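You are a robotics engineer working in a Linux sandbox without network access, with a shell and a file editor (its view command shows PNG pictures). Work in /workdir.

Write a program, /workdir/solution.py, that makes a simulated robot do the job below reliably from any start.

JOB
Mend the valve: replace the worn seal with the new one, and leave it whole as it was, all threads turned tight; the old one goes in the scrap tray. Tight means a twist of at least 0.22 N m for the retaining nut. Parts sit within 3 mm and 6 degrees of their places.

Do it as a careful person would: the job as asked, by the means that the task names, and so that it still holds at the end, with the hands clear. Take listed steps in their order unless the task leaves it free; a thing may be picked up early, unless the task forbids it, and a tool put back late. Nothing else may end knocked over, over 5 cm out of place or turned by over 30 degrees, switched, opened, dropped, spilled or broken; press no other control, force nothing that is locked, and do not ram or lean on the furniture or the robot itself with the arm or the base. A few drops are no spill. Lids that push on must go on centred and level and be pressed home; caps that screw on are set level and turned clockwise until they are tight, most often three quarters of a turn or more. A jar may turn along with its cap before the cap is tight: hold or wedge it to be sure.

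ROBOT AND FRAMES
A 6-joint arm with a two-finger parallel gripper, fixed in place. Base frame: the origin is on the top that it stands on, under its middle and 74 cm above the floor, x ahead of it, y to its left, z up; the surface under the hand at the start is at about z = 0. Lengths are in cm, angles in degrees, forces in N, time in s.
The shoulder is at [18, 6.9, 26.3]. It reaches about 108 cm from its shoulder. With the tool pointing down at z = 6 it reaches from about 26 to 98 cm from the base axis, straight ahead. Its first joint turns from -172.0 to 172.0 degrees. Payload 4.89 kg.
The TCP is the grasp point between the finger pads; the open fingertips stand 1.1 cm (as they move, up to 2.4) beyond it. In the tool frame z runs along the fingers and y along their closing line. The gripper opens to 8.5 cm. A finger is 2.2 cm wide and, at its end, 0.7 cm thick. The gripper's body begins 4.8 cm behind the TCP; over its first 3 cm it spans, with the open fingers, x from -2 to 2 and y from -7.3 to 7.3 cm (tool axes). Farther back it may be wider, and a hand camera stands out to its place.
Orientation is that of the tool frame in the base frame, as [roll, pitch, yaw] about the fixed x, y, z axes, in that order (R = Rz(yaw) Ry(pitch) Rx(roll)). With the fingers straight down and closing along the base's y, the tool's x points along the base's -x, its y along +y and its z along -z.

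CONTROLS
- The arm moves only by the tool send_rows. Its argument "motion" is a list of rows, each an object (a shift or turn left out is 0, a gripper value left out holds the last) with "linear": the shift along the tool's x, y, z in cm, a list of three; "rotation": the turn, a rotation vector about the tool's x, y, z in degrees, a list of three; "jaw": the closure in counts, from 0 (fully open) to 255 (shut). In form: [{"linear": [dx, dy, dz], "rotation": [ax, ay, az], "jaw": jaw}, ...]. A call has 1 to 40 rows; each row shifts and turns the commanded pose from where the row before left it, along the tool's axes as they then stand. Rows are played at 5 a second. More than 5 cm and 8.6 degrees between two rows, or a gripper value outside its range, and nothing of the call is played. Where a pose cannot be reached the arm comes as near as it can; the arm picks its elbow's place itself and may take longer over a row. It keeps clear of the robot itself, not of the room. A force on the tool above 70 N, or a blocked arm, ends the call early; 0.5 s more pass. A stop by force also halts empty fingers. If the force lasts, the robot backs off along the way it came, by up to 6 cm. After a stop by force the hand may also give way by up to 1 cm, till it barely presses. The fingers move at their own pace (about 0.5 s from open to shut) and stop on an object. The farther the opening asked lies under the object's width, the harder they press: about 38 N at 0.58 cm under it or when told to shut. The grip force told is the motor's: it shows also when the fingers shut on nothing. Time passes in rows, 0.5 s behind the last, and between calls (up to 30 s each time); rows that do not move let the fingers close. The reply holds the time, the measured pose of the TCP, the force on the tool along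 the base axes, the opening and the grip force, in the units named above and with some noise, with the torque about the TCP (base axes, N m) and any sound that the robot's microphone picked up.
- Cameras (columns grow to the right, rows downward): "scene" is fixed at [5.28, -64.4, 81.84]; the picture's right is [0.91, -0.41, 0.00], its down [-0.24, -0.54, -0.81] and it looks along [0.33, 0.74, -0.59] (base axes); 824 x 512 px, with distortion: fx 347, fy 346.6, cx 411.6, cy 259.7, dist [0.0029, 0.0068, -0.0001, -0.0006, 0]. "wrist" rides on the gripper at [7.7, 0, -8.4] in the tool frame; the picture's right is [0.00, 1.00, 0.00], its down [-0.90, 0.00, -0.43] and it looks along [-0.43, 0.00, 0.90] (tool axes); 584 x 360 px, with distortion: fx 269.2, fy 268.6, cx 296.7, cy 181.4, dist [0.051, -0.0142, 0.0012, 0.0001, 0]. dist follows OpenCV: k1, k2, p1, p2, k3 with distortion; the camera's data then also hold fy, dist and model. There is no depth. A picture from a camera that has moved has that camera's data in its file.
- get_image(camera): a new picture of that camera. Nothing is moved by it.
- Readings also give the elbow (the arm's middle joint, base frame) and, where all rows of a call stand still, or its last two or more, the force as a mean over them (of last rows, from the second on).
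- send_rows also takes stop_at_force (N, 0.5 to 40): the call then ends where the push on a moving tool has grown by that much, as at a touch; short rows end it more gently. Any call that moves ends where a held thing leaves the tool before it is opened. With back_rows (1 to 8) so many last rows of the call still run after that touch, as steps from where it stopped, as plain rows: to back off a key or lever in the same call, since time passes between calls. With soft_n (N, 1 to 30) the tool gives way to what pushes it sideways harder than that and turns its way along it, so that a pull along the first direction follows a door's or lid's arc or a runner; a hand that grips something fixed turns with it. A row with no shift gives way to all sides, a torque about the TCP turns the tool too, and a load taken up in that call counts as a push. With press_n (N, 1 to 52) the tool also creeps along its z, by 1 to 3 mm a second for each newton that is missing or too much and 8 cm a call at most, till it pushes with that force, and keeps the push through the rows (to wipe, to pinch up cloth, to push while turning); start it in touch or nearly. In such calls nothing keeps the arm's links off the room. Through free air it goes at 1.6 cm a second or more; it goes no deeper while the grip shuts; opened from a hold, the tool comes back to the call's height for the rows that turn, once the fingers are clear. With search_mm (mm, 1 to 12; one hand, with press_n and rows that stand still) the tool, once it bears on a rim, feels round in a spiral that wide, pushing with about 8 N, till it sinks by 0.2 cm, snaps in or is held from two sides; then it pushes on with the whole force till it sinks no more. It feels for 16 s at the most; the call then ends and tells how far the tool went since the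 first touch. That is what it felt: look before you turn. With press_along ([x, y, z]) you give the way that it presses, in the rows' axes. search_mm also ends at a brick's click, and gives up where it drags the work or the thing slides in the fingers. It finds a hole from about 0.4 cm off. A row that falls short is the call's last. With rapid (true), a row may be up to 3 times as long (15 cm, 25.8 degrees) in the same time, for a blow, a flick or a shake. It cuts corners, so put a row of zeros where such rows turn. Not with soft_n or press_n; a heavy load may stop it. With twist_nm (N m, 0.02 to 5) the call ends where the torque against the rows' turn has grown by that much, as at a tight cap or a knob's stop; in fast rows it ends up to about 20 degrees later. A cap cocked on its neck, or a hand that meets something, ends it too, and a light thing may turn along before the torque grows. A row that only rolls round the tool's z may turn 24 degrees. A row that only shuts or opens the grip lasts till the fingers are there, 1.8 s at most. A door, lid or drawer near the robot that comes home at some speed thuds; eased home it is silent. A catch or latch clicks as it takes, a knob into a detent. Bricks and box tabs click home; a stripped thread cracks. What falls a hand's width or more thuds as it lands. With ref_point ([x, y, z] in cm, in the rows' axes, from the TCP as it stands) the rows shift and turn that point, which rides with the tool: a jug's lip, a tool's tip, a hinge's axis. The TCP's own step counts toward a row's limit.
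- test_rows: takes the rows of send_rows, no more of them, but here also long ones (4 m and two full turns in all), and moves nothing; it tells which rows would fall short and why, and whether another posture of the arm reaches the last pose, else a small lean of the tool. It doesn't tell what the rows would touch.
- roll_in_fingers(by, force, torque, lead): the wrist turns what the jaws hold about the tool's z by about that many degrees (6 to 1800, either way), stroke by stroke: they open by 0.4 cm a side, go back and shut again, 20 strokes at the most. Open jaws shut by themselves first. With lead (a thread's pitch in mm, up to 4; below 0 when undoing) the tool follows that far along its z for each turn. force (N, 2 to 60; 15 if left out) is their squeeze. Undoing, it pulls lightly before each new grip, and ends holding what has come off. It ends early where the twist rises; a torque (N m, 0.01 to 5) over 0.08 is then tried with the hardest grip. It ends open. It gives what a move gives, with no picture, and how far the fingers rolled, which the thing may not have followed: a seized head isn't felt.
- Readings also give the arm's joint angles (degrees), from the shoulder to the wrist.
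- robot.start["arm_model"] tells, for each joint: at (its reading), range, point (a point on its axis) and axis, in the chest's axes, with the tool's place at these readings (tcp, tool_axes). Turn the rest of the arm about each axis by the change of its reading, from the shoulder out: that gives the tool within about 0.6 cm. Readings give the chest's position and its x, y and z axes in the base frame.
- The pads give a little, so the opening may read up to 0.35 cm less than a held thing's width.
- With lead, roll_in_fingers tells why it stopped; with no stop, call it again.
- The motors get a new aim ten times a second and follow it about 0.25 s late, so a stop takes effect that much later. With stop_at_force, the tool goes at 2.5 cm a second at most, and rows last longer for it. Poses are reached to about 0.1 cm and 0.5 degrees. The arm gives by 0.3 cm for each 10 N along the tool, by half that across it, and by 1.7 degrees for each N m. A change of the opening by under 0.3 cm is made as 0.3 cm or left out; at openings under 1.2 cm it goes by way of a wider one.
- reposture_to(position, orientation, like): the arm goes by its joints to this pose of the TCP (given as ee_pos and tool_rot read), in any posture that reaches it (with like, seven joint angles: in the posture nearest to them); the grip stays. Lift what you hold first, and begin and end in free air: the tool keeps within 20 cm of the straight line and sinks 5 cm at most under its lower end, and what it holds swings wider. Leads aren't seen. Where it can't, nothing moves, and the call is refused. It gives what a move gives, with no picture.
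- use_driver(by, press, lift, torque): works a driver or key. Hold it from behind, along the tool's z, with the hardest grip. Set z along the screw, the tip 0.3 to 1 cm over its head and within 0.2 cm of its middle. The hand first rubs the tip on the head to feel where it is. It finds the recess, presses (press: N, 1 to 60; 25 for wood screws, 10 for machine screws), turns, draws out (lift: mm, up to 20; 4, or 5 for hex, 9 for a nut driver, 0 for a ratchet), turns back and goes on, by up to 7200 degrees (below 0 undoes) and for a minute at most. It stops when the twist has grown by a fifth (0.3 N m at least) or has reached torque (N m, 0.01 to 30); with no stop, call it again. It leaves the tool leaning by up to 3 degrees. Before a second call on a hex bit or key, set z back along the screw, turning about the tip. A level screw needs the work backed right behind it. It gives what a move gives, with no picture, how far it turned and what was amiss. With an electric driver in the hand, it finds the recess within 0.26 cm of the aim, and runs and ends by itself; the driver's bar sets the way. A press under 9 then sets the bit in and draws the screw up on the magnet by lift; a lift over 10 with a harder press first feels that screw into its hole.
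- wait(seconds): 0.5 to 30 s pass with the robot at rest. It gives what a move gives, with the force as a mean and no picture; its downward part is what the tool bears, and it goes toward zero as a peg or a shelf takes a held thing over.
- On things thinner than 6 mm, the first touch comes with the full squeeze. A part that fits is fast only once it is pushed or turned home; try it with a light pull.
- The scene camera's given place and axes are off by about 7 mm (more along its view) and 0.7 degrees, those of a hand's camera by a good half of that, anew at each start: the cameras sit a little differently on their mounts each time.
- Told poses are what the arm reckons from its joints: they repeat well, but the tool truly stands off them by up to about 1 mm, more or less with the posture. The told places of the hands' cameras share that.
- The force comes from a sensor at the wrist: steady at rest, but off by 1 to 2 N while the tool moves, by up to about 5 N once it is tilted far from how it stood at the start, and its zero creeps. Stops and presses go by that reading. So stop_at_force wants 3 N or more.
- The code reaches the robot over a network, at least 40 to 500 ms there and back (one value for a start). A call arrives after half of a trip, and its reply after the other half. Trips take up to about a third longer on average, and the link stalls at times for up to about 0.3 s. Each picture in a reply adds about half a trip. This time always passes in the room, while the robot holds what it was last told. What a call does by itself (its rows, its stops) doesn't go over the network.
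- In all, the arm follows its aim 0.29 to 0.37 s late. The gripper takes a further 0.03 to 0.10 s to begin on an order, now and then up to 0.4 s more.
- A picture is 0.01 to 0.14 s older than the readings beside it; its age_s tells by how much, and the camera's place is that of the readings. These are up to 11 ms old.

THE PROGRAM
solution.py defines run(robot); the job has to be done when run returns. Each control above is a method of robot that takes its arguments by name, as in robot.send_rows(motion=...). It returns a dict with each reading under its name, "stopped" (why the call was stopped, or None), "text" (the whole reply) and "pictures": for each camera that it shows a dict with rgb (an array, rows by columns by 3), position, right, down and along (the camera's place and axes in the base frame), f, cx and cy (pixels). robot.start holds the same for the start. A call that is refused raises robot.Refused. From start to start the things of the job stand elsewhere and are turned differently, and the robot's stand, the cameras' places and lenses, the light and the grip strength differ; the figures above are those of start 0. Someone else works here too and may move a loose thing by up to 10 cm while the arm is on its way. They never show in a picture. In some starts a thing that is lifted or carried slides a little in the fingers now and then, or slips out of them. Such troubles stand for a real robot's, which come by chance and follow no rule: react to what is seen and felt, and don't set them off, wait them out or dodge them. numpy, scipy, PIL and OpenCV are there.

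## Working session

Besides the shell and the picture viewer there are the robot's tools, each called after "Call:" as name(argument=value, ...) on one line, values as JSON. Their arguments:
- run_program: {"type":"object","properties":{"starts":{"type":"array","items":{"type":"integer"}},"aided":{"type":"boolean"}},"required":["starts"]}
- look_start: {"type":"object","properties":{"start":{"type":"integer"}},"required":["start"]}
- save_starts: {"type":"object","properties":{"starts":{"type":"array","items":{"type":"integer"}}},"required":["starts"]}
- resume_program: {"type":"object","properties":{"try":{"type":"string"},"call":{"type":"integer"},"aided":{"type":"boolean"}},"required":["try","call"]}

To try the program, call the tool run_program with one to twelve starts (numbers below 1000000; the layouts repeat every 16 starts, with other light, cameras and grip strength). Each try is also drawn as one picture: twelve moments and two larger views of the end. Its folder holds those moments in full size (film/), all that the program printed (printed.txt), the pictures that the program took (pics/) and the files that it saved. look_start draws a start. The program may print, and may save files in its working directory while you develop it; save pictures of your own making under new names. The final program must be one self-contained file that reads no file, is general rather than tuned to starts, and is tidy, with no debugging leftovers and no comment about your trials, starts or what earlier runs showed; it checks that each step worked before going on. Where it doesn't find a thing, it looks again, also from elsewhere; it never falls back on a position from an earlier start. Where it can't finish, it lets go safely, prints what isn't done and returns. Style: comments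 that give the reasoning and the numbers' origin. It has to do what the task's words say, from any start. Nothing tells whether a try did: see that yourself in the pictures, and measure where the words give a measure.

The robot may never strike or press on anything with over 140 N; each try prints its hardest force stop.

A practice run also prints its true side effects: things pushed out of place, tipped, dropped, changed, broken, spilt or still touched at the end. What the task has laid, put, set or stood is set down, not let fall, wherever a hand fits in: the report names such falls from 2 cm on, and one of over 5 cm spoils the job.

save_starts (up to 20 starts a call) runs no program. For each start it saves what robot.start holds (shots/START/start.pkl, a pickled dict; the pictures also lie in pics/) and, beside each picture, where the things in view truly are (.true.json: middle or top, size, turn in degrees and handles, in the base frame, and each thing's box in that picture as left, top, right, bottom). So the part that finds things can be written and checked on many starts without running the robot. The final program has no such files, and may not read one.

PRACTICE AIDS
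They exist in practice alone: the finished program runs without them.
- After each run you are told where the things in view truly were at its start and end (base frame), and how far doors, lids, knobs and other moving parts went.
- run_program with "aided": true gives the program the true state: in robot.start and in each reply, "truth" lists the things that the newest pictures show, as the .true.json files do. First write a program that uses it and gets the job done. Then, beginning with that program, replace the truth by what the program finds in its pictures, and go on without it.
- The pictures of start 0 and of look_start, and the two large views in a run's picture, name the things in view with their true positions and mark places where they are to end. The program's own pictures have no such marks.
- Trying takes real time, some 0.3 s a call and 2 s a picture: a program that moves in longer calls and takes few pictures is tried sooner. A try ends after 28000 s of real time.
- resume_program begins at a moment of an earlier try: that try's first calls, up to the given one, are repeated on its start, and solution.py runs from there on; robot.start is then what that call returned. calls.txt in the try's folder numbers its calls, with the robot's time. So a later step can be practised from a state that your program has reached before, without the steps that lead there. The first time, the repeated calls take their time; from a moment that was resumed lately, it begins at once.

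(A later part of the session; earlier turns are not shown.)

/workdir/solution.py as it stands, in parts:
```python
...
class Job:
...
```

```bash
cd /workdir && sed -n 520,1000p main.py
```

```text
            change = goal - last
            length = np.linalg.norm([change[0], np.radians(change[1]) * max(goal[0], last[0]), change[2]])
            count = int(max(length / step, np.hypot(*change[3:]) / angle)) + 1
            for k in range(1, count + 1):
                between = last + change * k / count
                ahead = Pose(self.polar(*between[:3]), tool_axes(*between[3:]))
                row = pose.sees(ahead)
                rows.append({'linear': row.origin.tolist(),
                             'rotation': Rotation.from_matrix(row.axes).as_rotvec(degrees=True).tolist()})
                pose = ahead
            last = goal
        return rows

    def can_reach(self, way):
        return 'every row is in reach' in self.robot.test_rows(motion=self.rows(way, 12, 30)[:40])['text']

    def play(self, rows, **stops):
        """Returns whether a force or a twist ended the rows early."""
        for first in range(0, len(rows), 40):
            self.reply = self.robot.send_rows(motion=rows[first:first + 40], **stops)
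            if 'left the tool' in (self.reply['stopped'] or ''):
                raise Mishap('it slipped out of the fingers')
            if self.reply['stopped']:
                return True
        return False

    def follow(self, way, step=3.0, **stops):
        """Goes along a way that should be free, and comes to rest for a sharp picture."""
        if self.play(self.rows(way, step, 7) + [REST], **stops):
            raise Mishap('the hand met something')
        if np.linalg.norm(self.at - way[-1][0]) > 0.6:
            raise Mishap('the arm fell short')

    def go(self, place, step=3.0, **stops):
        self.follow([(place, self.yaw, self.tilt)], step, **stops)

    def way_to(self, place, yaw, tilt, wide=False):
        """Up, across and down. The wide way turns the hand far enough out for the wrist to clear the upper arm."""
        way = [(level(self.at) + max(self.at[2], TRAVEL_HEIGHT) * UP, self.yaw, self.tilt),
               (level(place) + max(place[2], TRAVEL_HEIGHT) * UP, yaw, tilt), (place, yaw, tilt)]
        if wide:
            far = self.polar(60, self.bearing(place), TRAVEL_HEIGHT + 8)
            way[1:1] = [(far, self.yaw + self.bearing(place) - self.bearing(self.at), self.tilt), (far, yaw, tilt)]
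        return way

    def reachable_way(self, place, yaw, tilt):
        ways = (self.way_to(place, yaw, tilt, wide) for wide in (False, True))
        return next((way for way in ways if self.can_reach(way)), None)

    def travel(self, place, yaw, tilt):
        way = self.reachable_way(place, yaw, tilt)
        if way is None:
            raise Mishap('the arm cannot get there')
        self.follow(way)

    def shift(self, rise, step, **stops):
        """Straight up or down from the commanded pose, in touch or not. Returns whether a force stopped it."""
        count = int(abs(rise) / step) + 1
        return self.play([{'linear': (self.tool.axes.T @ UP * rise / count).tolist()}] * count + [REST] * 2, **stops)

    def jaws(self, opening):
        """The opening falls evenly from 8.52 cm at count 0 to nothing at 255."""
        self.play([{'jaw': int(np.clip(round(255 * (1 - opening / 8.52)), 0, 255))}, REST, REST])

    def roll(self, **how):
        self.reply = self.robot.roll_in_fingers(**how)
        return self.reply['stopped'] or ''

    def look(self):
        return View(self.robot.get_image(camera='wrist')['pictures']['wrist'], self.camera, self.opening)

    def balls(self, place, yaw, tilt, opening):
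        """Fingers, gripper, camera and wrist as balls: their middles and radii."""
        half = opening / 2
        fingers = [(0, half + 0.4, finger_reach(opening) - 0.8, 1.1), (0, half + 0.7, -1.5, 1.2),
                   (0, half + 1.8, -4, 1.7), (0, 4.5, -6.3, 2.6)]
        balls = np.array(fingers + [(x, -y, z, r) for x, y, z, r in fingers] + [
            (0, 0, -8, 3.5), (0, 0, -13, 4.2), (0, 0, -18, 4.2), (0, 0, -24.2, 5),
            (8.2, 0, -9.7, 1.9), (5, 0, -11, 2), (-4, 0, -10, 2.2)])
        tool = Pose(place, tool_axes(yaw, tilt))
        # By the arm's model the wrist is 24.2 cm behind the TCP and 13.4 cm left of the first joint's plane; the
        # next joint lies 10 cm nearer the base, square to the tool, and the forearm ends 12.7 cm right of that.
        wrist = tool.outward(-24.2 * UP)
        left = heading(self.bearing(wrist) + 90 - np.degrees(np.arcsin(min(13.4 / self.radius(wrist), 1))))
        link = np.cross(left, tool.axes[:, 2])
        joint = wrist + 10 * link / max(np.linalg.norm(link), 1e-6)
        return np.vstack([tool.outward(balls[:, :3]), joint, joint - 12.7 * left]), np.append(balls[:, 3], [5, 5])


# ---------------------------------------------------------------- the table

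class Table:
    """What is known of the work place."""

    def __init__(self, valve, views):
        self.valve = valve
        self.views = list(views)
        self.tray = None
        self.loose = {}   # the pose in which each part off the valve was last seen or left

    def empty(self, points):
        """A point is in free air, or on bare table, if any of the first views shows table through it."""
        return np.any([view.shows('table', points)[0] for view in self.views], 0)

    def posts(self, without):
        """The known things as upright cylinders: place, radius, height."""
        posts = [(pose.origin, part.shape.radius, part.shape.height)
                 for part, pose in self.loose.items() if part is not without]
        if without is not VALVE:
            posts += [(self.valve, 8.5, 1.0), (self.valve, 4.4, 3.0), (self.valve, 2.9, STACK.height)]
        if without is not TRAY and self.tray is not None:
            posts.append((self.tray, 7.0, 2.2))
        return posts

    def crowding(self, middles, radii, without):
        """How far the balls cut into a 2 cm margin round the known things, and into space not seen to be empty."""
        cost = 0.0
        for place, radius, height in self.posts(without):
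            beside, above = apart(middles, place) - radius, middles[:, 2] - height
            gaps = np.hypot(beside.clip(0), above.clip(0)) + np.maximum(beside, above).clip(None, 0) - radii
            cost += ((2 - gaps).clip(0) ** 2).sum()
        probes = middles[:, None] + (radii[:, None, None] + 1) * np.vstack([circle(1, 0, 8), circle(0.7, -0.7, 4)])
        return cost + 4 * (~self.empty(np.maximum(probes, [-np.inf, -np.inf, 0.3]))).mean(1).sum()

    def take_in(self, view, parts, half):
        """Looks for the tray and the parts round their last places. Returns the parts seen.

        The parts that are hardest to mistake are matched first, and keep the others off their places.
        """
        tray = spot_tray(view, self.valve if self.tray is None else self.tray, 50 if self.tray is None else half)
        self.tray = self.tray if tray is None else tray
        seen = []
        for part in (NEW_SEAL, FLOAT, PISTON, NUT, BUTTON, WORN_SEAL):
            if part not in parts:
                continue
            places = grid(self.loose[part].origin, half, 0.4) if part in self.loose else grid(self.valve, 50, 0.5)
            keep = apart(places, self.valve) > 6
            for other in seen:
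                keep &= apart(places, self.loose[other].origin) > 3.5
            support, pose = spot_part(view, part, places[keep])
            if support > part.support and self.on_table(pose.origin, view):
                self.loose[part] = pose
                seen.append(part)
        return seen

    def on_table(self, place, view):
        """Rules out the prints on the leaflet, the floor, and the valve's own top."""
        behind_valve = STACK.hides((place + UP - self.valve)[None], view.eye().origin - self.valve)[0]
        return not behind_valve and self.empty(place + circle(4.5, 0)).mean() > 0.35


# ---------------------------------------------------------------- the job

ATTEMPTS = 6
TIGHT = 0.45   # N m: twice what the job asks for, which leaves room for the sensor's drift


class Job:
    def __init__(self, robot):
        self.robot = robot
        self.arm = Arm(robot)
        self.table = None
        self.on_stem = {WORN_SEAL, PISTON, FLOAT, NUT, BUTTON}
        self.missing = set()   # parts that got away, and may be on the stem or on the table
        self.held = None       # the pose of the held part in the tool's frame

    def steps(self):
        yield 'find the valve', self.survey
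        for part in (BUTTON, NUT, FLOAT, PISTON):
            yield f'take off the {part.name}', lambda part=part: self.bring(part, self.park)
        yield 'lay the worn seal in the scrap tray', lambda: self.bring(WORN_SEAL, self.scrap)
        for part in (NEW_SEAL, PISTON, FLOAT, NUT):
            yield f'put on the {part.name}', lambda part=part: self.bring(part, self.put_on)
        yield 'tighten the retaining nut', self.tighten_nut
        yield 'put on the flush button', lambda: self.bring(BUTTON, self.put_on)

    # ---- looking

    def find_valve(self):
        """Returns the valve's pose and the view that showed it."""
        arm, pictures = self.arm, self.robot.start['pictures']
        first = [View(pictures['scene'], Camera()), View(pictures['wrist'], arm.camera, arm.opening)]
        guesses = sorted((guess for view in first for guess in valve_guesses(view, arm.first_joint, 90)),
                         key=lambda guess: -guess[0])
        sweep = [arm.polar(60, bearing, 0) for bearing in (0, -40, 40, -80, 80)]
        for place in [place for _, place in guesses if 30 < arm.radius(place) < 90] + sweep:
            # A valve at the edge of a picture is looked at once more, from straight in front.
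            for _ in range(2):
                view = self.look_from(arm.polar(max(arm.radius(place) - 12, 44), arm.bearing(place), 46), 0)
                found = valve_guesses(view, place, 40) if view else []
                if not found:
                    break
                place = found[0][1]
                support, pose = fit_square(view, VALVE, place)
                if support > 0.5:
                    return pose, view
        raise GiveUp('the valve is nowhere to be seen')

    def look_from(self, place, turned):
        """A view with the fingers down and the hand turned from the arm's bearing, or None if out of reach."""
        way = self.arm.reachable_way(place, self.arm.bearing(place) + turned, 0)
        if way is None:
            return None
        self.arm.follow(way, 4)
        return self.arm.look()

    def survey(self):
        """Finds the valve's axis, and with it how the wrist camera sits, from views all round and at all heights."""
        arm = self.arm
        arm.jaws(8.5)
        pose, view = self.find_valve()
        arm.camera.tint = view.tint_at(pose.origin + ROUND_PLATE)
        out = heading(arm.bearing(pose.origin))
        views = [view] + [self.look_from(pose.origin + ahead * out + z * UP, turned) for ahead, z, turned in
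                          ((14, 44, 90), (0, 46, -90), (0, 31, -110), (-2, 38, 0), (0, 28, 120), (-2, 28, 0))]
        views = [view for view in views if view]
        _, pose = fit(views, VALVE, pose, SLIDE + SWIVEL + MOUNT, (10, 6, 4))

        scene = View(self.robot.get_image(camera='scene')['pictures']['scene'], Camera())
        scene.camera.tint = scene.tint_at(pose.origin + ROUND_PLATE)
        self.table = Table(pose.origin, views + [scene])
        support, pose = fit(views + [self.side_view()], VALVE, pose, SLIDE + SWIVEL + MOUNT, (5, 3, 2, 2))
        if support < 0.5:
            raise GiveUp('the views of the valve do not agree')
        self.table.valve = pose.origin
        for view in views[:3]:
            self.table.take_in(view, [NEW_SEAL], 12)

    def side_view(self):
        """Looks at the middle of the stem from 29 cm, which shows all of it, and from low enough to tell heights."""
        def lookout(yaw):
            sight = WRIST_CAMERA.outward(29 * UP)
            return self.table.valve + 11 * UP - tool_axes(yaw, 30) @ sight
        yaw = self.choose_yaw(lookout, 30, 8.5, VALVE)
        self.arm.travel(lookout(yaw), yaw, 30)
        self.arm.jaws(8.5)
        return self.arm.look()

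    def height_on_stem(self, part):
        """The height of the part's foot on the stem, or None if it is not seen there."""
        view, results = self.side_view(), []
        for z in np.arange(part.seat, STEM_TOP + 0.5, 1.0):
            _, start = view.best_shift(part.shape, upright(self.table.valve + z * UP), np.outer(np.arange(-5, 6) / 10, UP))
            support, pose = fit([view], part.shape, start, [freedom(shift=0.3 * UP)], (3, 2))
            if view.share(part.colour, pose.outward(part.shape.wall_points())) > 0.5:
                results.append((support, pose))
        support, pose = best_of(results)
        return pose.origin[2] if support > 0.4 else None

    def lookouts(self, place):
        """Views of the place from above; then from other sides, and from higher up over the table round it."""
        arm, valve = self.arm, self.table.valve
        for middle, z, turned in [(place, 30, 60), (place, 30, -60), (place, 44, 0)] + [
                (valve + 25 * heading(arm.bearing(valve) + side), 44, 0) for side in (0, -60, -120, 60, 120)]:
            # The camera looks ahead: its picture's middle is a fifth of the height before the TCP.
            view = self.look_from(middle - 0.2 * z * heading(arm.bearing(middle) + turned) + z * UP, turned)
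            if view:
                yield view

    def locate(self, part):
        """The part's pose on the table and the view that shows it. Anything loose may have been moved."""
        table = self.table
        self.arm.jaws(8.5)
        for count, view in enumerate(self.lookouts(table.loose[part].origin if part in table.loose else table.valve)):
            parts = {part, *table.loose} - ({WORN_SEAL} - {part})
            if part in table.take_in(view, parts, 14 if count < 2 else 45):
                return table.loose[part], view
        raise GiveUp(f'the {part.name} is nowhere to be seen')

    def check_hold(self, part, view):
        """Sees whether the part is still in the fingers, and follows it if it has slid or turned in them."""
        arm, shape = self.arm, part.shape
        if arm.opening < 1.2:
            raise Mishap('the fingers are empty')
        if part is WORN_SEAL:
            return
        tool = arm.tool
        across, closing, along = tool.axes.T
        start = tool.carries(self.held)
        # Rubber gives along the closing line.
        squash = np.eye(3) - np.outer(closing, closing) * (1 - min(arm.opening / part.width + 0.02, 1))

        def in_fingers(pose, shift, angle, reaches):
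            freedoms = [freedom(shift=shift * across), freedom(shift=shift * along), freedom(shift=0.08 * closing),
                        freedom(rotation=angle * closing), freedom(rotation=np.cross(closing, UP))]
            support, pose = fit([view], shape, Pose(pose.origin, squash @ pose.axes), freedoms, reaches, shape.height / 2)
            return support, Pose(pose.origin, np.linalg.inv(squash) @ pose.axes)

        unmoved, _ = in_fingers(start, 0.06, 0.7, (4, 3, 2.5))
        shifts = grid(0 * UP, 1.5, 0.1)[:, :2] @ np.array([across, along])
        starts = []
        for angle in range(-30, 31, 5):
            axes = turn(angle * closing) @ start.axes
            leaning = Pose(start.outward(shape.height / 2 * UP) - shape.height / 2 * axes[:, 2], squash @ axes)
            sharpness, leaning = view.best_shift(shape, leaning, shifts)
            starts.append((sharpness, Pose(leaning.origin, axes)))
        starts = [start] + [pose for _, pose in sorted(starts, key=lambda result: -result[0])[:3]]
        support, pose = best_of(in_fingers(pose, 0.4, 5, (5, 3, 2.5)) for pose in starts)
        if part.colour != 'plain' and view.share(part.colour, pose.outward(shape.wall_points())) < 0.3:
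            raise Mishap('the fingers are empty')
        if support > max(unmoved + 0.15, 0.5):
            self.held = tool.sees(pose)

    # ---- planning

    def choose_yaw(self, tcp, tilt, opening, without):
        """The reachable yaw at which the hand has most room; `tcp` gives the TCP's place for a yaw.

        A tilted hand is best turned 65 degrees from the arm's bearing, where the wrist is clear of the robot.
        """
        arm = self.arm
        bearing = arm.bearing(tcp(0))

        def cost(yaw):
            awkward = ((yaw - bearing - (65 if tilt > 10 else 0)) / 70) ** 2
            return awkward + self.table.crowding(*arm.balls(tcp(yaw), yaw, tilt, opening), without)

        for yaw in sorted(bearing + np.arange(-135, 136, 10), key=cost):
            if arm.reachable_way(tcp(yaw), yaw, tilt):
                return yaw
        raise Mishap('the arm cannot get there')

    def choose_parking(self, part):
        """A bare spot near the valve, with room for the hand and well away from all else."""
        arm, table = self.arm, self.table
        places = grid(table.valve, 36, 2.0)
        # Nearer than 36 cm to the first joint the wrist cannot point the fingers down at the table.
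        places = places[(apart(places, table.valve) > 15) & (arm.radius(places) > 36) & (arm.radius(places) < 78)]
        places = places[table.empty(places[:, None] + np.vstack([circle(r, 0) for r in (2, 4.5, 7)])).all(1)]
        if not len(places):
            raise GiveUp('there is no room to set parts down')
        costs = 0.3 * apart(places, table.valve) + 20 * (1 - table.empty(places[:, None] + circle(12, 0)).mean(1))
        for other, pose in table.loose.items():
            # The camera needs 15 cm of clear table behind the new seal when that is picked up.
            room = 0 if other is part else 20 if other is NEW_SEAL else 13
            costs += 0.5 * (room - apart(places, pose.origin)).clip(0) ** 2
        if table.tray is not None:
            costs += 0.5 * (19 - apart(places, table.tray)).clip(0) ** 2

        def total(k):
            yaw = arm.bearing(places[k]) + (65 if part.tilt else 0)
            return costs[k] + table.crowding(*arm.balls(part.grasp(places[k], yaw), yaw, part.tilt, 8), part)

        return places[min(np.argsort(costs)[:60], key=total)]

    def upright_tilt(self):
        """The tilt of the hand at which the held part stands upright."""
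        x, _, z = self.held.axes[:, 2]
        return np.degrees(np.arctan2(-x, -z))

    def tcp_for(self, foot, yaw):
        """The TCP's place when the held part stands upright with its foot there."""
        return foot - tool_axes(yaw, self.upright_tilt()) @ self.held.origin

    def foot_height(self):
        return self.arm.tool.outward(self.held.origin)[2]

    # ---- taking

    def bring(self, part, deliver):
        """Takes the part from wherever it is and delivers it, starting afresh after a mishap."""
        for _ in range(ATTEMPTS):
            try:
                self.take(part)
                deliver(part)
                return
            except Mishap as mishap:
                print(f'{part.name}: {mishap}; trying again')
                self.make_safe(part)
        raise GiveUp(f'the {part.name} failed {ATTEMPTS} times')

    def make_safe(self, part):
        """Ends with an empty hand at travel height. A part that is still held is set down on the table."""
        arm = self.arm
        if self.held is not None:
            try:
                arm.shift(max(TRAVEL_HEIGHT - arm.at[2], 0), 1.0, stop_at_force=40)
                self.check_hold(part, arm.look())
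                self.park(part)
            except Mishap:
                self.held = None
                self.missing.add(part)
        arm.jaws(max(arm.opening, min(part.width + 2, 8.5)))
        arm.shift(max(TRAVEL_HEIGHT - arm.at[2], 0), 2.0)

    def take(self, part):
        height = part.seat if part in self.on_stem else None
        if part in self.missing:
            height = self.height_on_stem(part)
            self.missing.discard(part)
        if height is None:
            self.on_stem.discard(part)
            self.take_from_table(part)
        else:
            self.take_from_stem(part, height)

    def grip(self, part, pose, firmly=True):
        """Shuts the fingers on the part. A light grip squeezes a seal by 0.5 cm, which leaves its bore open."""
        arm = self.arm
        arm.jaws(SHUT if firmly else part.width - 0.5)
        # The pads give by up to 0.35 cm; a seal off the stem is squashed to 2.2 cm.
        if not (2.0 if part.shape is SEAL else part.width - 0.45) < arm.opening < part.width + 0.3:
            raise Mishap('the fingers did not find it')
        self.held = arm.tool.sees(pose)
        self.held.origin[1] = 0   # the fingers centre it on their closing line

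    def take_from_stem(self, part, height):
        arm, foot = self.arm, self.table.valve + height * UP
        opening = part.width + 2
        yaw = self.choose_yaw(lambda yaw: part.grasp(foot, yaw), part.tilt, opening, VALVE)
        grasp = part.grasp(foot, yaw)
        # The tilted hand comes down 5 cm behind the stem and then moves in.
        arm.travel(grasp + 3 * UP - 5 * heading(yaw) if part.tilt else level(grasp) + 25.5 * UP, yaw, part.tilt)
        arm.jaws(opening)
        self.missing.add(part)
        arm.go(grasp, 1.0, stop_at_force=8)
        self.grip(part, upright(foot), firmly=part is not NEW_SEAL or height < THREAD_TOP - 1.5)
        if part is NUT:
            self.unscrew_nut()
        # The button pops off and a seal drags along the whole stem; the others come freely.
        if arm.shift(STEM_TOP + 1 - self.foot_height(), 0.5, stop_at_force=40 if part.shape is SEAL or part is BUTTON else 15):
            arm.jaws(opening)
            self.held = None
            raise Mishap('it sticks on the stem')
        self.on_stem.discard(part)
        self.missing.discard(part)
        self.check_hold(part, arm.look())

    def unscrew_nut(self):
        """The right-hand thread has a pitch of 2 mm and about seven turns; a call does some two of them."""
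        arm, held, force = self.arm, self.held, 30
        self.held = None
        for _ in range(8):
            ending = arm.roll(by=-1800, force=force, lead=-2)
            if 'come off' in ending:
                self.held = Pose(held.origin * UP, held.axes)
                return
            if ending:
                force = 60
        raise Mishap('it does not come off its thread')

    def take_from_table(self, part):
        arm, opening = self.arm, part.width + 2
        pose, view = self.locate(part)
        yaw = self.choose_yaw(lambda yaw: part.grasp(pose.origin, yaw), part.tilt, opening, part)
        # A second look from 7 cm over the grasp shows whether it is still there.
        arm.travel(part.grasp(pose.origin, yaw) + 7 * UP - (3 * heading(yaw) if part.tilt else 0), yaw, part.tilt)
        close = arm.look()
        support, seen = fit([close], part.shape, pose, SLIDE, (8, 5, 3, 2))
        if support < part.support - 0.15 or apart(seen.origin, pose.origin) > 0.8:
            raise Mishap('it is no longer where it was seen')
        _, pose = fit([view, close], part.shape, seen, SLIDE, (3, 2))
        self.table.loose[part] = pose
        arm.jaws(opening)
        arm.go(part.grasp(pose.origin, yaw), 1.0, stop_at_force=6)
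        self.grip(part, pose, firmly=part is not NEW_SEAL)
        if part is NEW_SEAL:
            # So light a grip tells nothing by its width.
            self.check_hold(part, arm.look())

    # ---- delivering

    def hover(self, part, place, without):
        """Carries the part to 9 cm over the place, higher than anything loose, and looks."""
        tilt = self.upright_tilt()
        yaw = self.choose_yaw(lambda yaw: self.tcp_for(place, yaw), tilt, part.width + 2, without)
        self.arm.travel(self.tcp_for(place + 9 * UP, yaw), yaw, tilt)
        view = self.arm.look()
        self.check_hold(part, view)
        return view

    def set_down(self, part, place, opening):
        """Lowers the part until the force tells that it stands, and only then lets go."""
        arm = self.arm
        arm.follow([(self.tcp_for(place + 2.5 * UP, arm.yaw), arm.yaw, self.upright_tilt())], 1.0, stop_at_force=8)
        if not arm.shift(-3.3, 0.25, stop_at_force=4) or self.foot_height() > place[2] + 1.5:
            raise Mishap('it did not come to stand on the table')
        arm.jaws(opening)
        self.held = None
        self.table.loose[part] = upright(place)
        arm.shift(8, 2.0)
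```

```bash
cd /workdir && sed -n 1000,1500p main.py; cat dev.py; cat mk.sh
```

```text
        arm.shift(8, 2.0)

    def park(self, part):
        for _ in range(3):
            place = self.choose_parking(part)
            view = self.hover(part, place, part)
            if view.share('table', place + np.vstack([circle(1.5, 0), circle(3.5, 0)])) > 0.8:
                self.set_down(part, place, part.width + 2)
                return
            # Something has been moved there.
            self.table.take_in(view, set(self.table.loose) - {part, WORN_SEAL}, 14)
        raise GiveUp(f'there is no room for the {part.name}')

    def locate_tray(self):
        table = self.table
        for view in self.lookouts(table.valve if table.tray is None else table.tray):
            tray = spot_tray(view, table.valve, 55)
            if tray is not None:
                table.tray = tray
                return view
        raise GiveUp('the scrap tray is nowhere to be seen')

    def scrap(self, part):
        table = self.table
        for _ in range(4):
            tray = None if table.tray is None else spot_tray(self.hover(part, table.tray, TRAY), table.tray, 12)
            if tray is not None and apart(tray, table.tray) < 1.5:
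                table.tray = tray
                break
            self.locate_tray()
        else:
            raise Mishap('the scrap tray is not where it was seen')
        # Opened to 5 cm, the fingers stay inside the tray's rim.
        self.set_down(part, tray + TRAY_FLOOR * UP, 5.0)
        del table.loose[part]
        view = self.locate_tray()
        if view.share('black', grid(table.tray, 4, 0.4) + UP) < 0.1:
            raise Mishap('it is not in the tray')

    def put_on(self, part):
        arm, valve = self.arm, self.table.valve
        yaw = self.choose_yaw(lambda yaw: part.grasp(valve + part.seat * UP, yaw), part.tilt, part.width + 2, VALVE)
        arm.travel(self.tcp_for(valve + (STEM_TOP + 2) * UP, yaw), yaw, part.tilt)
        self.check_hold(part, arm.look())
        # A part that leans, or has slid toward the palm, would jam or bring the gripper's body against the stem.
        room = apart(self.tcp_for(valve, yaw), valve) * np.sign((valve - self.tcp_for(valve, yaw)) @ heading(yaw))
        if abs(self.upright_tilt() - part.tilt) > 4 or abs(room - part.back) > 0.6:
            raise Mishap('it has slid in the fingers')
        arm.follow([(self.tcp_for(valve + (STEM_TOP + 0.8) * UP, yaw), yaw, self.upright_tilt())], 0.5, stop_at_force=6)
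        {NEW_SEAL: self.slide_on_seal, NUT: self.start_nut, BUTTON: self.snap_on_button}.get(part, self.slide_on)(part)
        arm.jaws(part.width + 2)
        self.held = None
        self.table.loose.pop(part, None)
        self.missing.add(part)
        arm.go(arm.at + 3 * UP - (5 * heading(yaw) if part.tilt else 0), 1.5)
        if part is not NUT:
            self.check_seated(part)

    def check_seated(self, part):
        height = self.height_on_stem(part)
        if height is None or abs(height - part.seat) > 0.25:
            raise Mishap('it does not sit in its place')
        self.on_stem.add(part)
        self.missing.discard(part)

    def lower_to(self, height, step, force):
        """Lowers the held part until its foot is at that height or the force has grown. Returns where the foot is."""
        self.arm.shift(height - self.foot_height(), step, stop_at_force=force)
        return self.foot_height()

    def slide_on(self, part):
        if self.lower_to(part.seat - 0.8, 0.4, 8) > part.seat + 0.8:
            raise Mishap('it does not go down the stem')

    def slide_on_seal(self, part):
        arm = self.arm
        if self.lower_to(THREAD_TOP + 0.9, 0.2, 5) > THREAD_TOP + 1.4:
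            raise Mishap('it does not go over the pin')
        # The cone opens the bore; once the stem is in the hub, the hub can be gripped hard without squashing.
        arm.shift(THREAD_TOP - 1.6 - self.foot_height(), 0.2)
        arm.jaws(SHUT)
        # It drags all the way down. On its seat the force grows beyond that drag.
        arm.shift(part.seat + 1.5 - self.foot_height(), 0.6)
        if not arm.shift(-3.0, 0.2, stop_at_force=14):
            raise Mishap('it slid in the fingers before it reached its seat')

    def start_nut(self, part):
        # The thread takes the nut about 1.2 cm over its seat.
        if self.lower_to(part.seat, 0.2, 5) > THREAD_TOP - 0.5:
            raise Mishap('it does not go down to its thread')

    def tighten_nut(self):
        arm = self.arm
        for _ in range(3):
            height = self.height_on_stem(NUT)
            if height is None:
                raise GiveUp('the retaining nut is not on the stem')
            grasp = NUT.grasp(self.table.valve + height * UP, 0)
            arm.travel(level(grasp) + 25.5 * UP, arm.bearing(grasp), 0)
            arm.go(grasp, 1.0, stop_at_force=8)
            for _ in range(6):
                if arm.roll(by=1800, force=20, lead=2, torque=0.3):
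                    break
            twist = self.twist_home()
            height = self.height_on_stem(NUT)
            if twist > 0.75 * TIGHT and height is not None and abs(height - NUT.seat) < 0.25:
                self.on_stem.add(NUT)
                self.missing.discard(NUT)
                return
        raise GiveUp('the retaining nut does not get tight on its seat')

    def twist_home(self):
        """Turns the nut clockwise, a degree at a time, until it resists with TIGHT. Returns the twist reached."""
        arm = self.arm
        grasp = NUT.grasp(self.table.valve + NUT.seat * UP, 0)
        arm.follow([(grasp, arm.bearing(grasp), 0)], 0.5)
        zero = arm.reply['ft_torque'][2]
        arm.jaws(SHUT)
        for _ in range(30):
            twist = arm.reply['ft_torque'][2] - zero
            if twist > TIGHT:
                break
            arm.play([{'rotation': [0, 0, 1.0 if twist > 0.1 else 2.0]}, REST])
        arm.jaws(NUT.width + 2)
        return twist

    def snap_on_button(self, part):
        arm = self.arm
        zero = arm.force
        if self.lower_to(part.seat - 1.0, 0.1, 4) > part.seat + 0.7:
            # It stands on the pin's end: feel round for the socket.
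            arm.play([REST] * 5, press_n=10, search_mm=4)
            if self.foot_height() > part.seat + 0.7:
                raise Mishap('its socket does not find the pin')
        # The arm gives, so each 0.2 cm adds about 5 N. Beyond 30 N the fingers slide on the chrome.
        for _ in range(8):
            arm.shift(-0.2, 0.3)
            snapped = 'heard' in arm.reply['text']
            if snapped or arm.force - zero > 28:
                break
        arm.shift(0.03 * (arm.force - zero), 0.5)
        if not snapped:
            self.press_button()

    def press_button(self):
        """Presses on the button's top with the shut fingertips, harder than any push fit needs (45 N)."""
        arm = self.arm
        arm.jaws(BUTTON.width + 2)
        self.held = None
        self.missing.add(BUTTON)
        arm.go(self.table.valve + (STACK.height + finger_reach(SHUT) + 1.5) * UP)
        arm.jaws(SHUT)
        zero = arm.force
        arm.shift(-2.5, 0.2, stop_at_force=5)
        for _ in range(14):
            arm.shift(-0.2, 0.3)
            if 'heard' in arm.reply['text'] or arm.force - zero > 48:
                break
        arm.shift(4, 1.0)

    def withdraw(self):
        arm = self.arm
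        arm.shift(max(TRAVEL_HEIGHT + 10 - arm.at[2], 0), 2.0)


def run(robot):
    job = Job(robot)
    steps = list(job.steps())
    for done, (name, step) in enumerate(steps):
        try:
            step()
        except (GiveUp, Mishap, robot.Refused) as reason:
            print(f'Stopped: {reason}. Not done: ' + '; '.join(name for name, _ in steps[done:]) + '.')
            break
    else:
        print('The valve is whole on its new seal, the nut is tight, and the worn seal lies in the scrap tray.')
    job.withdraw()


# ================= development wrapper
import json as _json, time as _time, traceback as _tb, builtins as _b
_L=open('log.txt','w',buffering=1); _T={}; _M=[]; _S={'n':0,'job':None}
def _log(*a): _b.print(*a,file=_L)
def print(*a): _b.print(*a); _log('PRINT',*a)
def _r(x,n=2): return np.round(np.array(x,float),n).tolist()
class _Proxy:
    def __init__(s,r): s.r=r; s.start=r.start; s.Refused=r.Refused; s.note(r.start)
    def note(s,r):
        for t in r.get('truth',[]):
            if 'centre' in t: _T[t['name']]=t
            elif t['name']=='valve scrap': _T['tray']={'centre':t['top'],'tilt':0,'yaw':t['yaw']}
    def __getattr__(s,k):
        def f(**kw):
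            r=getattr(s.r,k)(**kw); s.note(r); _S['n']+=1; who=[x.name for x in _tb.extract_stack()[:-1] if x.name not in('f','g','play','follow','<lambda>','<genexpr>')][-2:]
            if k=='test_rows':
                if 'every row' not in r['text']: _log(_S['n'],'test',r['text'][:110])
            elif k=='get_image':
                j=_S['job']; a=j.arm
                _M.append(dict(cam=kw['camera'],who=who,call=_S['n'],w=a.opening,ee=a.reply['ee_pos'],rot=a.reply['tool_rot'],truth=r.get('truth',[]),mount=a.camera.mount.tolist(),tint=a.camera.tint.tolist(),valve=None if j.table is None else j.table.valve.tolist(),part=_S.get('part'),held=None if j.held is None else [j.held.origin.tolist(),j.held.axes.tolist()]))
                _json.dump(_M,open('meta.json','w')); _log(_S['n'],'look',who)
            else:
                ex=[l[:60] for l in r['text'].split('\n') if l.startswith(('heard','out of','fingers r'))]; h=''
                t=_T.get(_S.get('part'))
                if t and _S['job'].held is not None: h=(_r(np.array(t['centre'])-r['ee_pos'],1),t['tilt'])
                _log(_S['n'],'/'.join(who),r['clock'],r['ee_pos'],'F',_r(r.get('mean force',r['contact_force']),1),'Tz',r['ft_torque'][2],'w',r['grip_width'],h,ex or '',(r['stopped'] or '')[:50])
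            return r
        return f
def _hook(cls,name,after=None,before=None):
    old=getattr(cls,name)
    def g(s,*a,**k):
        if before: before(s,*a)
        r=old(s,*a,**k)
        if after: after(s,r,*a)
        return r
    setattr(cls,name,g)
def _err(part,pose):
    t=_T.get(part.name)
    return t and (_r(pose.outward(part.shape.height/2*UP)-t['centre']),'lean',_r(np.degrees(np.arccos(np.clip(pose.axes[2,2],-1,1))),0),t['tilt'])
def _b4(s,part,d): _S['part']=part.name; _log('=====',part.name,d.__name__)
_hook(Job,'bring',before=_b4)
_hook(Job,'survey',lambda s,r:_log('## valve',_r(s.table.valve),_T.get('piston',{}).get('centre'),'mount',_r(s.arm.camera.mount),'tray',s.table.tray,_T.get('tray'),[_err(p,q) for p,q in s.table.loose.items()]))
_hook(Job,'locate',lambda s,r,p:_log('## locate',p.name,_r(r[0].origin),_err(p,r[0])))
_hook(Job,'grip',before=lambda s,p,q:_log('## grip',p.name,_err(p,q)))
_hook(Job,'check_hold',lambda s,r,p,v:_log('## hold',p.name,_err(p,s.arm.tool.carries(s.held))))
_hook(Job,'height_on_stem',lambda s,r,p:_log('## height',p.name,r and round(r,2),_T.get(p.name,{}).get('foot_top_z')))
_hook(Job,'choose_yaw',lambda s,r,tcp,*a:_log('## yaw',round(r-s.arm.bearing(tcp(0))),'crowd',round(s.table.crowding(*s.arm.balls(tcp(r),r,a[0],a[1]),a[2]),1)))
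_hook(Job,'choose_parking',lambda s,r,p:_log('## park',_r(r-s.table.valve,0)))
_hook(Job,'twist_home',lambda s,r:_log('## twist',r))
_hook(Job,'__init__',lambda s,r,*a:_S.update(job=s))
_run=run
def run(robot):
    t=_time.process_time()
    try: _run(_Proxy(robot))
    except Exception: _log(_tb.format_exc()); raise
    finally: _log('cpu',_time.process_time()-t)
cat main.py dev.py > solution.py; python3 -m pyflakes main.py 2>/dev/null; python3 -c "import ast;ast.parse(open('solution.py').read())"
```

View /workdir/runs/017_start4/film.png

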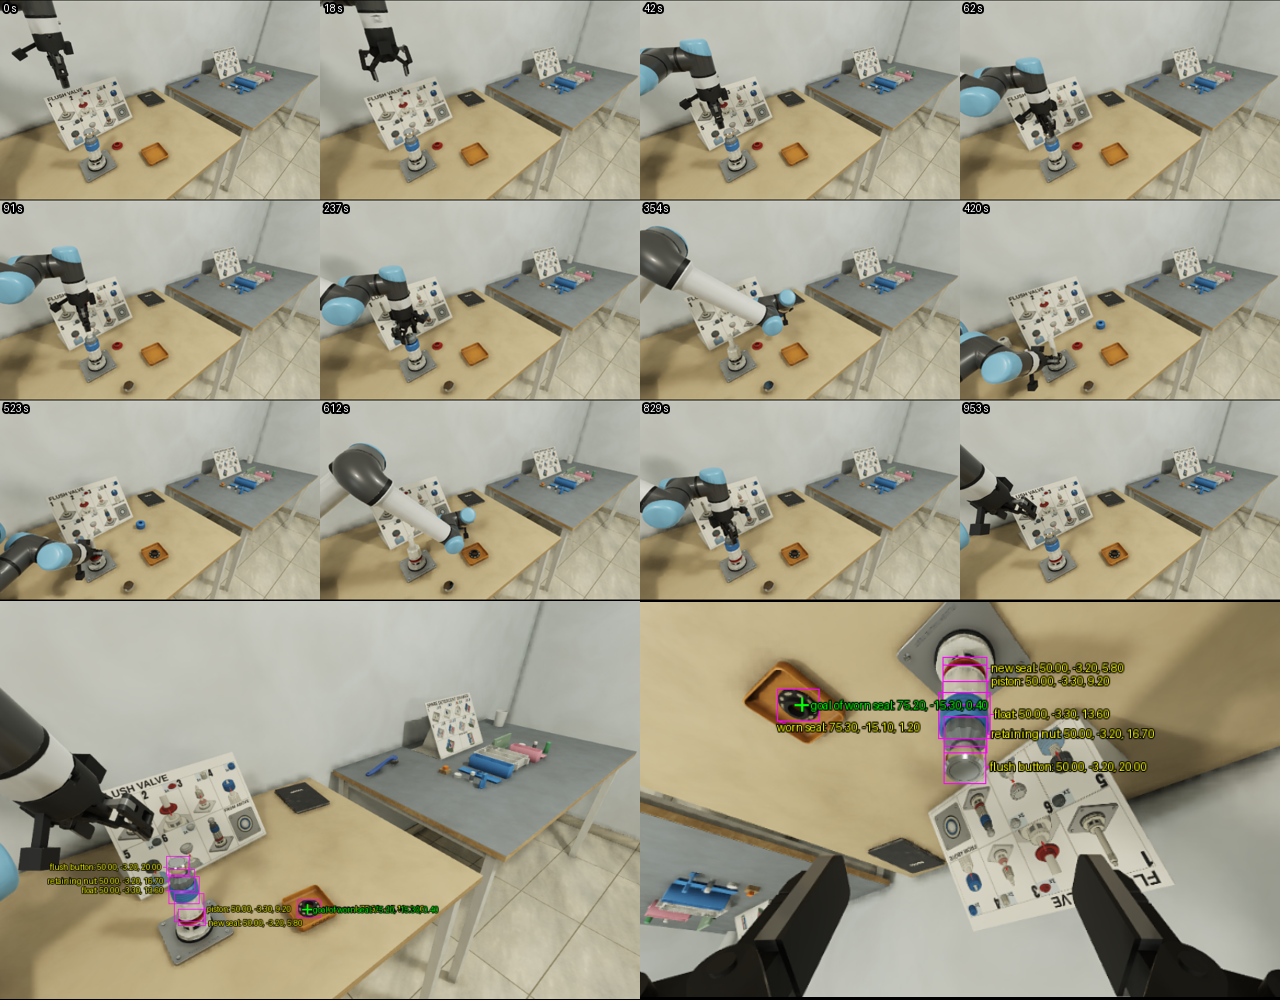

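```bash
cd /workdir && d=$(ls -d runs/* | tail -1); grep -E "^(##|==|PRINT|cpu|Trace|  File|[A-Za-z]*Error)| test " $d/log.txt | cut -c1-220; ls $d/pics | head -20; ls $d
```

```text
## yaw 55 crowd 17.3
## valve [49.98, -3.2, 0.0] [50.0, -3.2, 9.2] mount [0.24, 0.12, 0.78, 0.09, -0.04, 0.21] tray [ 73.34326761 -13.58631581   0.        ] {'centre': [75.2, -15.3, 0.4], 'tilt': 0, 'yaw': -7.0} [([-0.01, 0.05, 0.0], 'lean',
===== flush button park
## yaw 15 crowd 8.3
## grip flush button ([-0.02, -0.0, 0.05], 'lean', 0.0, 0)
## hold flush button ([0.01, 0.0, 0.06], 'lean', 0.0, 0)
## park [6.0, -20.0, 0.0]
## yaw -5 crowd 1.0
## hold flush button ([0.0, -0.04, 0.1], 'lean', 0.0, 0)
===== retaining nut park
## yaw -5 crowd 6.7
## grip retaining nut ([-0.02, -0.0, 0.03], 'lean', 0.0, 0)
## hold retaining nut ([-0.06, 0.01, 0.06], 'lean', 1.0, 0)
## park [-12.0, -16.0, 0.0]
## yaw -5 crowd 1.7
## hold retaining nut ([0.02, 0.0, 0.07], 'lean', 0.0, 1)
===== float park
## yaw 65 crowd 6.3
## grip float ([-0.02, -0.0, 0.0], 'lean', 0.0, 0)
## hold float ([0.02, 0.13, 0.1], 'lean', 1.0, 0)
## park [32.0, 12.0, 0.0]
## yaw 65 crowd 0.0
## hold float ([0.01, 0.04, 0.08], 'lean', 0.0, 1)
===== piston park
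## yaw 85 crowd 6.7
## grip piston ([-0.02, -0.0, 0.0], 'lean', 0.0, 0)
## hold piston ([0.01, 0.03, -0.06], 'lean', 0.0, 1)
## park [-18.0, 30.0, 0.0]
## yaw 65 crowd 5.7
## hold piston ([-0.03, -0.02, -0.06], 'lean', 0.0, 0)
===== worn seal scrap
## yaw 55 crowd 13.3
## grip worn seal ([-0.02, -0.0, 0.0], 'lean', 0.0, 0)
## hold worn seal ([-0.07, -0.04, 0.19], 'lean', 0.0, 1)
## yaw -75 crowd 11.3
## hold worn seal ([-0.04, -0.01, 0.19], 'lean', 0.0, 1)
## yaw 135 crowd 13.3
## hold worn seal ([0.03, -0.01, 0.2], 'lean', 0.0, 1)
===== new seal put_on
## locate new seal [62.89, 2.42, 0.0] ([-0.01, 0.02, 0.0], 'lean', 0.0, 0)
## yaw 95 crowd 3.8
## grip new seal ([0.01, 0.03, 0.0], 'lean', 0.0, 0)
## hold new seal ([0.04, 0.03, 0.0], 'lean', 0.0, 0)
## yaw 55 crowd 13.3
## hold new seal ([-0.05, -0.05, -0.01], 'lean', 1.0, 1)
## yaw 55 crowd 17.0
## height new seal 5.03 [5.0, 6.6]
===== piston put_on
## locate piston [31.97, 26.71, 0.0] ([-0.03, 0.01, 0.0], 'lean', 0.0, 0)
## yaw 55 crowd 5.7
## grip piston ([-0.01, 0.04, 0.0], 'lean', 0.0, 0)
## yaw 85 crowd 6.7
## hold piston ([-0.04, 0.03, 0.03], 'lean', 0.0, 0)
## yaw 55 crowd 17.0
## height piston 6.57 [6.6, 11.8]
===== float put_on
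## locate float [81.92, 8.66, 0.0] ([-0.08, 0.06, 0.0], 'lean', 0.0, 0)
## yaw 65 crowd 0.0
## grip float ([-0.05, 0.06, 0.0], 'lean', 0.0, 0)
## yaw 65 crowd 6.3
## hold float ([0.02, 0.05, -0.05], 'lean', 0.0, 0)
## yaw 55 crowd 17.0
## height float 11.77 [11.8, 15.4]
===== retaining nut put_on
## locate retaining nut [38.03, -19.18, 0.0] ([0.03, 0.02, -0.07], 'lean', 0.0, 0)
## yaw -5 crowd 1.3
## grip retaining nut ([0.03, -0.05, -0.07], 'lean', 0.0, 0)
## yaw -5 crowd 6.7
## hold retaining nut ([0.02, -0.04, 0.0], 'lean', 0.0, 0)
## yaw 55 crowd 17.0
## height retaining nut 16.5 [16.4, 19.1]
## twist 0.68
## yaw 55 crowd 17.0
## height retaining nut 15.44 [15.4, 18.1]
===== flush button put_on
## locate flush button [55.92, -23.26, 0.0] ([-0.08, -0.06, -0.05], 'lean', 0.0, 0)
## yaw -5 crowd 1.3
## grip flush button ([-0.03, -0.06, -0.05], 'lean', 0.0, 0)
## yaw 15 crowd 8.3
## hold flush button ([-0.02, 0.02, 0.05], 'lean', 0.0, 0)
## yaw 55 crowd 17.0
## height flush button 18.77 [18.8, 21.3]
PRINT The valve is whole on its new seal, the nut is tight, and the worn seal lies in the scrap tray.
cpu 8.793165062
000_scene.json
000_scene.png
000_wrist.json
000_wrist.png
004_wrist.json
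004_wrist.png
008_wrist.json
008_wrist.png
013_wrist.json
013_wrist.png
016_wrist.json
016_wrist.png
020_wrist.json
020_wrist.png
024_wrist.json
024_wrist.png
028_wrist.json
028_wrist.png
029_scene.json
029_scene.png
calls.txt
film
film.png
log.txt
meta.json
pics
printed.txt
solution.py
```

```bash
cd /workdir && sh mk.sh && cat >> solution.py <<'EOF'
def _steps(s):
    yield 'survey', s.survey
Job.steps=_steps
EOF
```

```text
(no output)
```

Call:
run_program(starts=[16,17,18,19,20,21,22,23], aided=true)

```text
start 16: the program ran to its end; ended at 50 s after 29 calls; force stops 0; side effects: none; picture: runs/018_start16/film.png
truly, at the start (base frame, cm): new seal middle [65.3, -32.8, 0.8], turned 51.0 degrees; piston middle [54.3, -23.5, 9.2], turned -45.0 degrees; float middle [54.3, -23.5, 13.6], turned -45.0 degrees; retaining nut middle [54.3, -23.5, 16.7], turned -45.0 degrees; flush button middle [54.3, -23.5, 20.0], turned -45.0 degrees; worn seal middle [54.3, -23.5, 5.8], turned -45.0 degrees; valve scrap top [78.5, -43.2, 0.4], turned -44.0 degrees
truly, at the end (base frame, cm): new seal middle [65.3, -32.8, 0.8], turned 51.0 degrees; piston middle [54.3, -23.5, 9.2], turned -45.0 degrees; float middle [54.3, -23.5, 13.6], turned -45.0 degrees; retaining nut middle [54.3, -23.5, 16.7], turned -45.0 degrees; flush button middle [54.3, -23.5, 20.0], turned -45.0 degrees; worn seal middle [54.3, -23.5, 5.8], turned -45.0 degrees; valve scrap top [78.5, -43.2, 0.4], turned -44.0 degrees
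The valve is whole on its new seal, the nut is tight, and the worn seal lies in the scrap tray.

start 17: the program ran to its end; ended at 48 s after 29 calls; force stops 0; side effects: none; picture: runs/018_start17/film.png
truly, at the start (base frame, cm): new seal middle [72.7, 1.6, 0.8], turned 11.0 degrees; piston middle [55.0, 6.8, 9.2], turned 0.0 degrees; float middle [55.0, 6.8, 13.6], turned 0.0 degrees; retaining nut middle [55.0, 6.8, 16.7], turned 0.0 degrees; flush button middle [55.0, 6.8, 20.0], turned 0.0 degrees; worn seal middle [55.0, 6.8, 5.8], turned 0.0 degrees; valve scrap top [85.0, 13.6, 0.4], turned -25.0 degrees; leaflet middle [62.9, 35.8, 13.3], turned -2.0 degrees
truly, at the end (base frame, cm): new seal middle [72.7, 1.6, 0.8], turned 11.0 degrees; piston middle [55.0, 6.8, 9.2], turned 0.0 degrees; float middle [55.0, 6.8, 13.6], turned 0.0 degrees; retaining nut middle [55.0, 6.8, 16.7], turned 0.0 degrees; flush button middle [55.0, 6.8, 20.0], turned 0.0 degrees; worn seal middle [55.0, 6.8, 5.8], turned 0.0 degrees; valve scrap top [85.0, 13.6, 0.4], turned -25.0 degrees
The valve is whole on its new seal, the nut is tight, and the worn seal lies in the scrap tray.

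start 18: the program ran to its end; ended at 54 s after 29 calls; force stops 0; side effects: none; picture: runs/018_start18/film.png
truly, at the start (base frame, cm): new seal middle [73.9, 3.7, 0.8], turned -126.0 degrees; piston middle [55.0, 6.8, 9.2], turned 0.0 degrees; float middle [55.0, 6.8, 13.6], turned 0.0 degrees; retaining nut middle [55.0, 6.8, 16.7], turned 0.0 degrees; flush button middle [55.0, 6.8, 20.0], turned 0.0 degrees; worn seal middle [55.0, 6.8, 5.8], turned 0.0 degrees; valve scrap top [90.5, 6.6, 0.4], turned 16.0 degrees; leaflet middle [57.7, 28.7, 13.3], turned -8.0 degrees
truly, at the end (base frame, cm): new seal middle [73.9, 3.7, 0.8], turned -126.0 degrees; piston middle [55.0, 6.8, 9.2], turned 0.0 degrees; float middle [55.0, 6.8, 13.6], turned 0.0 degrees; retaining nut middle [55.0, 6.8, 16.7], turned 0.0 degrees; flush button middle [55.0, 6.8, 20.0], turned 0.0 degrees; worn seal middle [55.0, 6.8, 5.8], turned 0.0 degrees; valve scrap top [90.5, 6.6, 0.4], turned 16.0 degrees; leaflet middle [57.7, 28.7, 13.3], turned -8.0 degrees
The valve is whole on its new seal, the nut is tight, and the worn seal lies in the scrap tray.

start 19: the program ran to its end; ended at 48 s after 29 calls; force stops 0; side effects: none; picture: runs/018_start19/film.png
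truly, at the start (base frame, cm): new seal middle [76.8, 4.2, 0.8], turned -28.0 degrees; piston middle [55.0, -3.2, 9.2], turned 0.0 degrees; float middle [55.0, -3.2, 13.6], turned 0.0 degrees; retaining nut middle [55.0, -3.2, 16.7], turned 0.0 degrees; flush button middle [55.0, -3.2, 20.0], turned 0.0 degrees; worn seal middle [55.0, -3.2, 5.8], turned 0.0 degrees; valve scrap top [83.3, -13.2, 0.4], turned 5.0 degrees; leaflet middle [56.2, 28.4, 13.3], turned 12.0 degrees
truly, at the end (base frame, cm): new seal middle [76.8, 4.2, 0.8], turned -28.0 degrees; piston middle [55.0, -3.2, 9.2], turned 0.0 degrees; float middle [55.0, -3.2, 13.6], turned 0.0 degrees; retaining nut middle [55.0, -3.2, 16.7], turned 0.0 degrees; flush button middle [55.0, -3.2, 20.0], turned 0.0 degrees; worn seal middle [55.0, -3.2, 5.8], turned 0.0 degrees; valve scrap top [83.3, -13.2, 0.4], turned 5.0 degrees
The valve is whole on its new seal, the nut is tight, and the worn seal lies in the scrap tray.

start 20: the program ran to its end; ended at 46 s after 29 calls; force stops 0; side effects: none; picture: runs/018_start20/film.png
truly, at the start (base frame, cm): new seal middle [62.9, 2.4, 0.8], turned -66.0 degrees; piston middle [50.0, -3.2, 9.2], turned 0.0 degrees; float middle [50.0, -3.2, 13.6], turned 0.0 degrees; retaining nut middle [50.0, -3.2, 16.7], turned 0.0 degrees; flush button middle [50.0, -3.2, 20.0], turned 0.0 degrees; worn seal middle [50.0, -3.2, 5.8], turned 0.0 degrees; valve scrap top [75.2, -15.3, 0.4], turned -7.0 degrees; leaflet middle [60.8, 27.2, 13.3], turned 8.0 degrees
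truly, at the end (base frame, cm): new seal middle [62.9, 2.4, 0.8], turned -66.0 degrees; piston middle [50.0, -3.2, 9.2], turned 0.0 degrees; float middle [50.0, -3.2, 13.6], turned 0.0 degrees; retaining nut middle [50.0, -3.2, 16.7], turned 0.0 degrees; flush button middle [50.0, -3.2, 20.0], turned 0.0 degrees; worn seal middle [50.0, -3.2, 5.8], turned 0.0 degrees; valve scrap top [75.2, -15.3, 0.4], turned -7.0 degrees
The valve is whole on its new seal, the nut is tight, and the worn seal lies in the scrap tray.

start 21: the program ran to its end; ended at 45 s after 29 calls; force stops 0; side effects: none; picture: runs/018_start21/film.png
truly, at the start (base frame, cm): new seal middle [67.9, -8.6, 0.8], turned -121.0 degrees; piston middle [50.0, -3.2, 9.2], turned 0.0 degrees; float middle [50.0, -3.2, 13.6], turned 0.0 degrees; retaining nut middle [50.0, -3.2, 16.7], turned 0.0 degrees; flush button middle [50.0, -3.2, 20.0], turned 0.0 degrees; worn seal middle [50.0, -3.2, 5.8], turned 0.0 degrees; valve scrap top [83.8, -6.3, 0.4], turned -2.0 degrees
truly, at the end (base frame, cm): new seal middle [67.9, -8.6, 0.8], turned -121.0 degrees; piston middle [50.0, -3.2, 9.2], turned 0.0 degrees; float middle [50.0, -3.2, 13.6], turned 0.0 degrees; retaining nut middle [50.0, -3.2, 16.7], turned 0.0 degrees; flush button middle [50.0, -3.2, 20.0], turned 0.0 degrees; worn seal middle [50.0, -3.2, 5.8], turned 0.0 degrees; valve scrap top [83.8, -6.3, 0.4], turned -2.0 degrees
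The valve is whole on its new seal, the nut is tight, and the worn seal lies in the scrap tray.

start 22: the program ran to its end; ended at 51 s after 29 calls; force stops 0; side effects: none; picture: runs/018_start22/film.png
truly, at the start (base frame, cm): new seal middle [29.4, 52.2, 0.8], turned 117.0 degrees; piston middle [23.5, 40.2, 9.2], turned 45.0 degrees; float middle [23.5, 40.2, 13.6], turned 45.0 degrees; retaining nut middle [23.5, 40.2, 16.7], turned 45.0 degrees; flush button middle [23.5, 40.2, 20.0], turned 45.0 degrees; worn seal middle [23.5, 40.2, 5.8], turned 45.0 degrees; valve scrap top [49.7, 53.5, 0.4], turned 50.0 degrees
truly, at the end (base frame, cm): new seal middle [29.4, 52.2, 0.8], turned 117.0 degrees; piston middle [23.5, 40.2, 9.2], turned 45.0 degrees; float middle [23.5, 40.2, 13.6], turned 45.0 degrees; retaining nut middle [23.5, 40.2, 16.7], turned 45.0 degrees; flush button middle [23.5, 40.2, 20.0], turned 45.0 degrees; worn seal middle [23.5, 40.2, 5.8], turned 45.0 degrees; valve scrap top [49.7, 53.5, 0.4], turned 50.0 degrees; scrap tray middle [49.7, 53.5, 1.1], turned 50.0 degrees; leaflet middle [4.0, 64.8, 13.3], turned 30.0 degrees
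The valve is whole on its new seal, the nut is tight, and the worn seal lies in the scrap tray.

start 23: the program ran to its end; ended at 43 s after 29 calls; force stops 0; side effects: none; picture: runs/018_start23/film.png
truly, at the start (base frame, cm): new seal middle [76.1, 5.3, 0.8], turned -74.0 degrees; piston middle [60.0, 6.8, 9.2], turned 0.0 degrees; float middle [60.0, 6.8, 13.6], turned 0.0 degrees; retaining nut middle [60.0, 6.8, 16.7], turned 0.0 degrees; flush button middle [60.0, 6.8, 20.0], turned 0.0 degrees; worn seal middle [60.0, 6.8, 5.8], turned 0.0 degrees; valve scrap top [91.0, 9.0, 0.4], turned -148.0 degrees; leaflet middle [61.1, 31.0, 13.3], turned 2.0 degrees
truly, at the end (base frame, cm): new seal middle [76.1, 5.3, 0.8], turned -74.0 degrees; piston middle [60.0, 6.8, 9.2], turned 0.0 degrees; float middle [60.0, 6.8, 13.6], turned 0.0 degrees; retaining nut middle [60.0, 6.8, 16.7], turned 0.0 degrees; flush button middle [60.0, 6.8, 20.0], turned 0.0 degrees; worn seal middle [60.0, 6.8, 5.8], turned 0.0 degrees; valve scrap top [91.0, 9.0, 0.4], turned -148.0 degrees; leaflet middle [61.1, 31.0, 13.3], turned 2.0 degrees
The valve is whole on its new seal, the nut is tight, and the worn seal lies in the scrap tray.
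```

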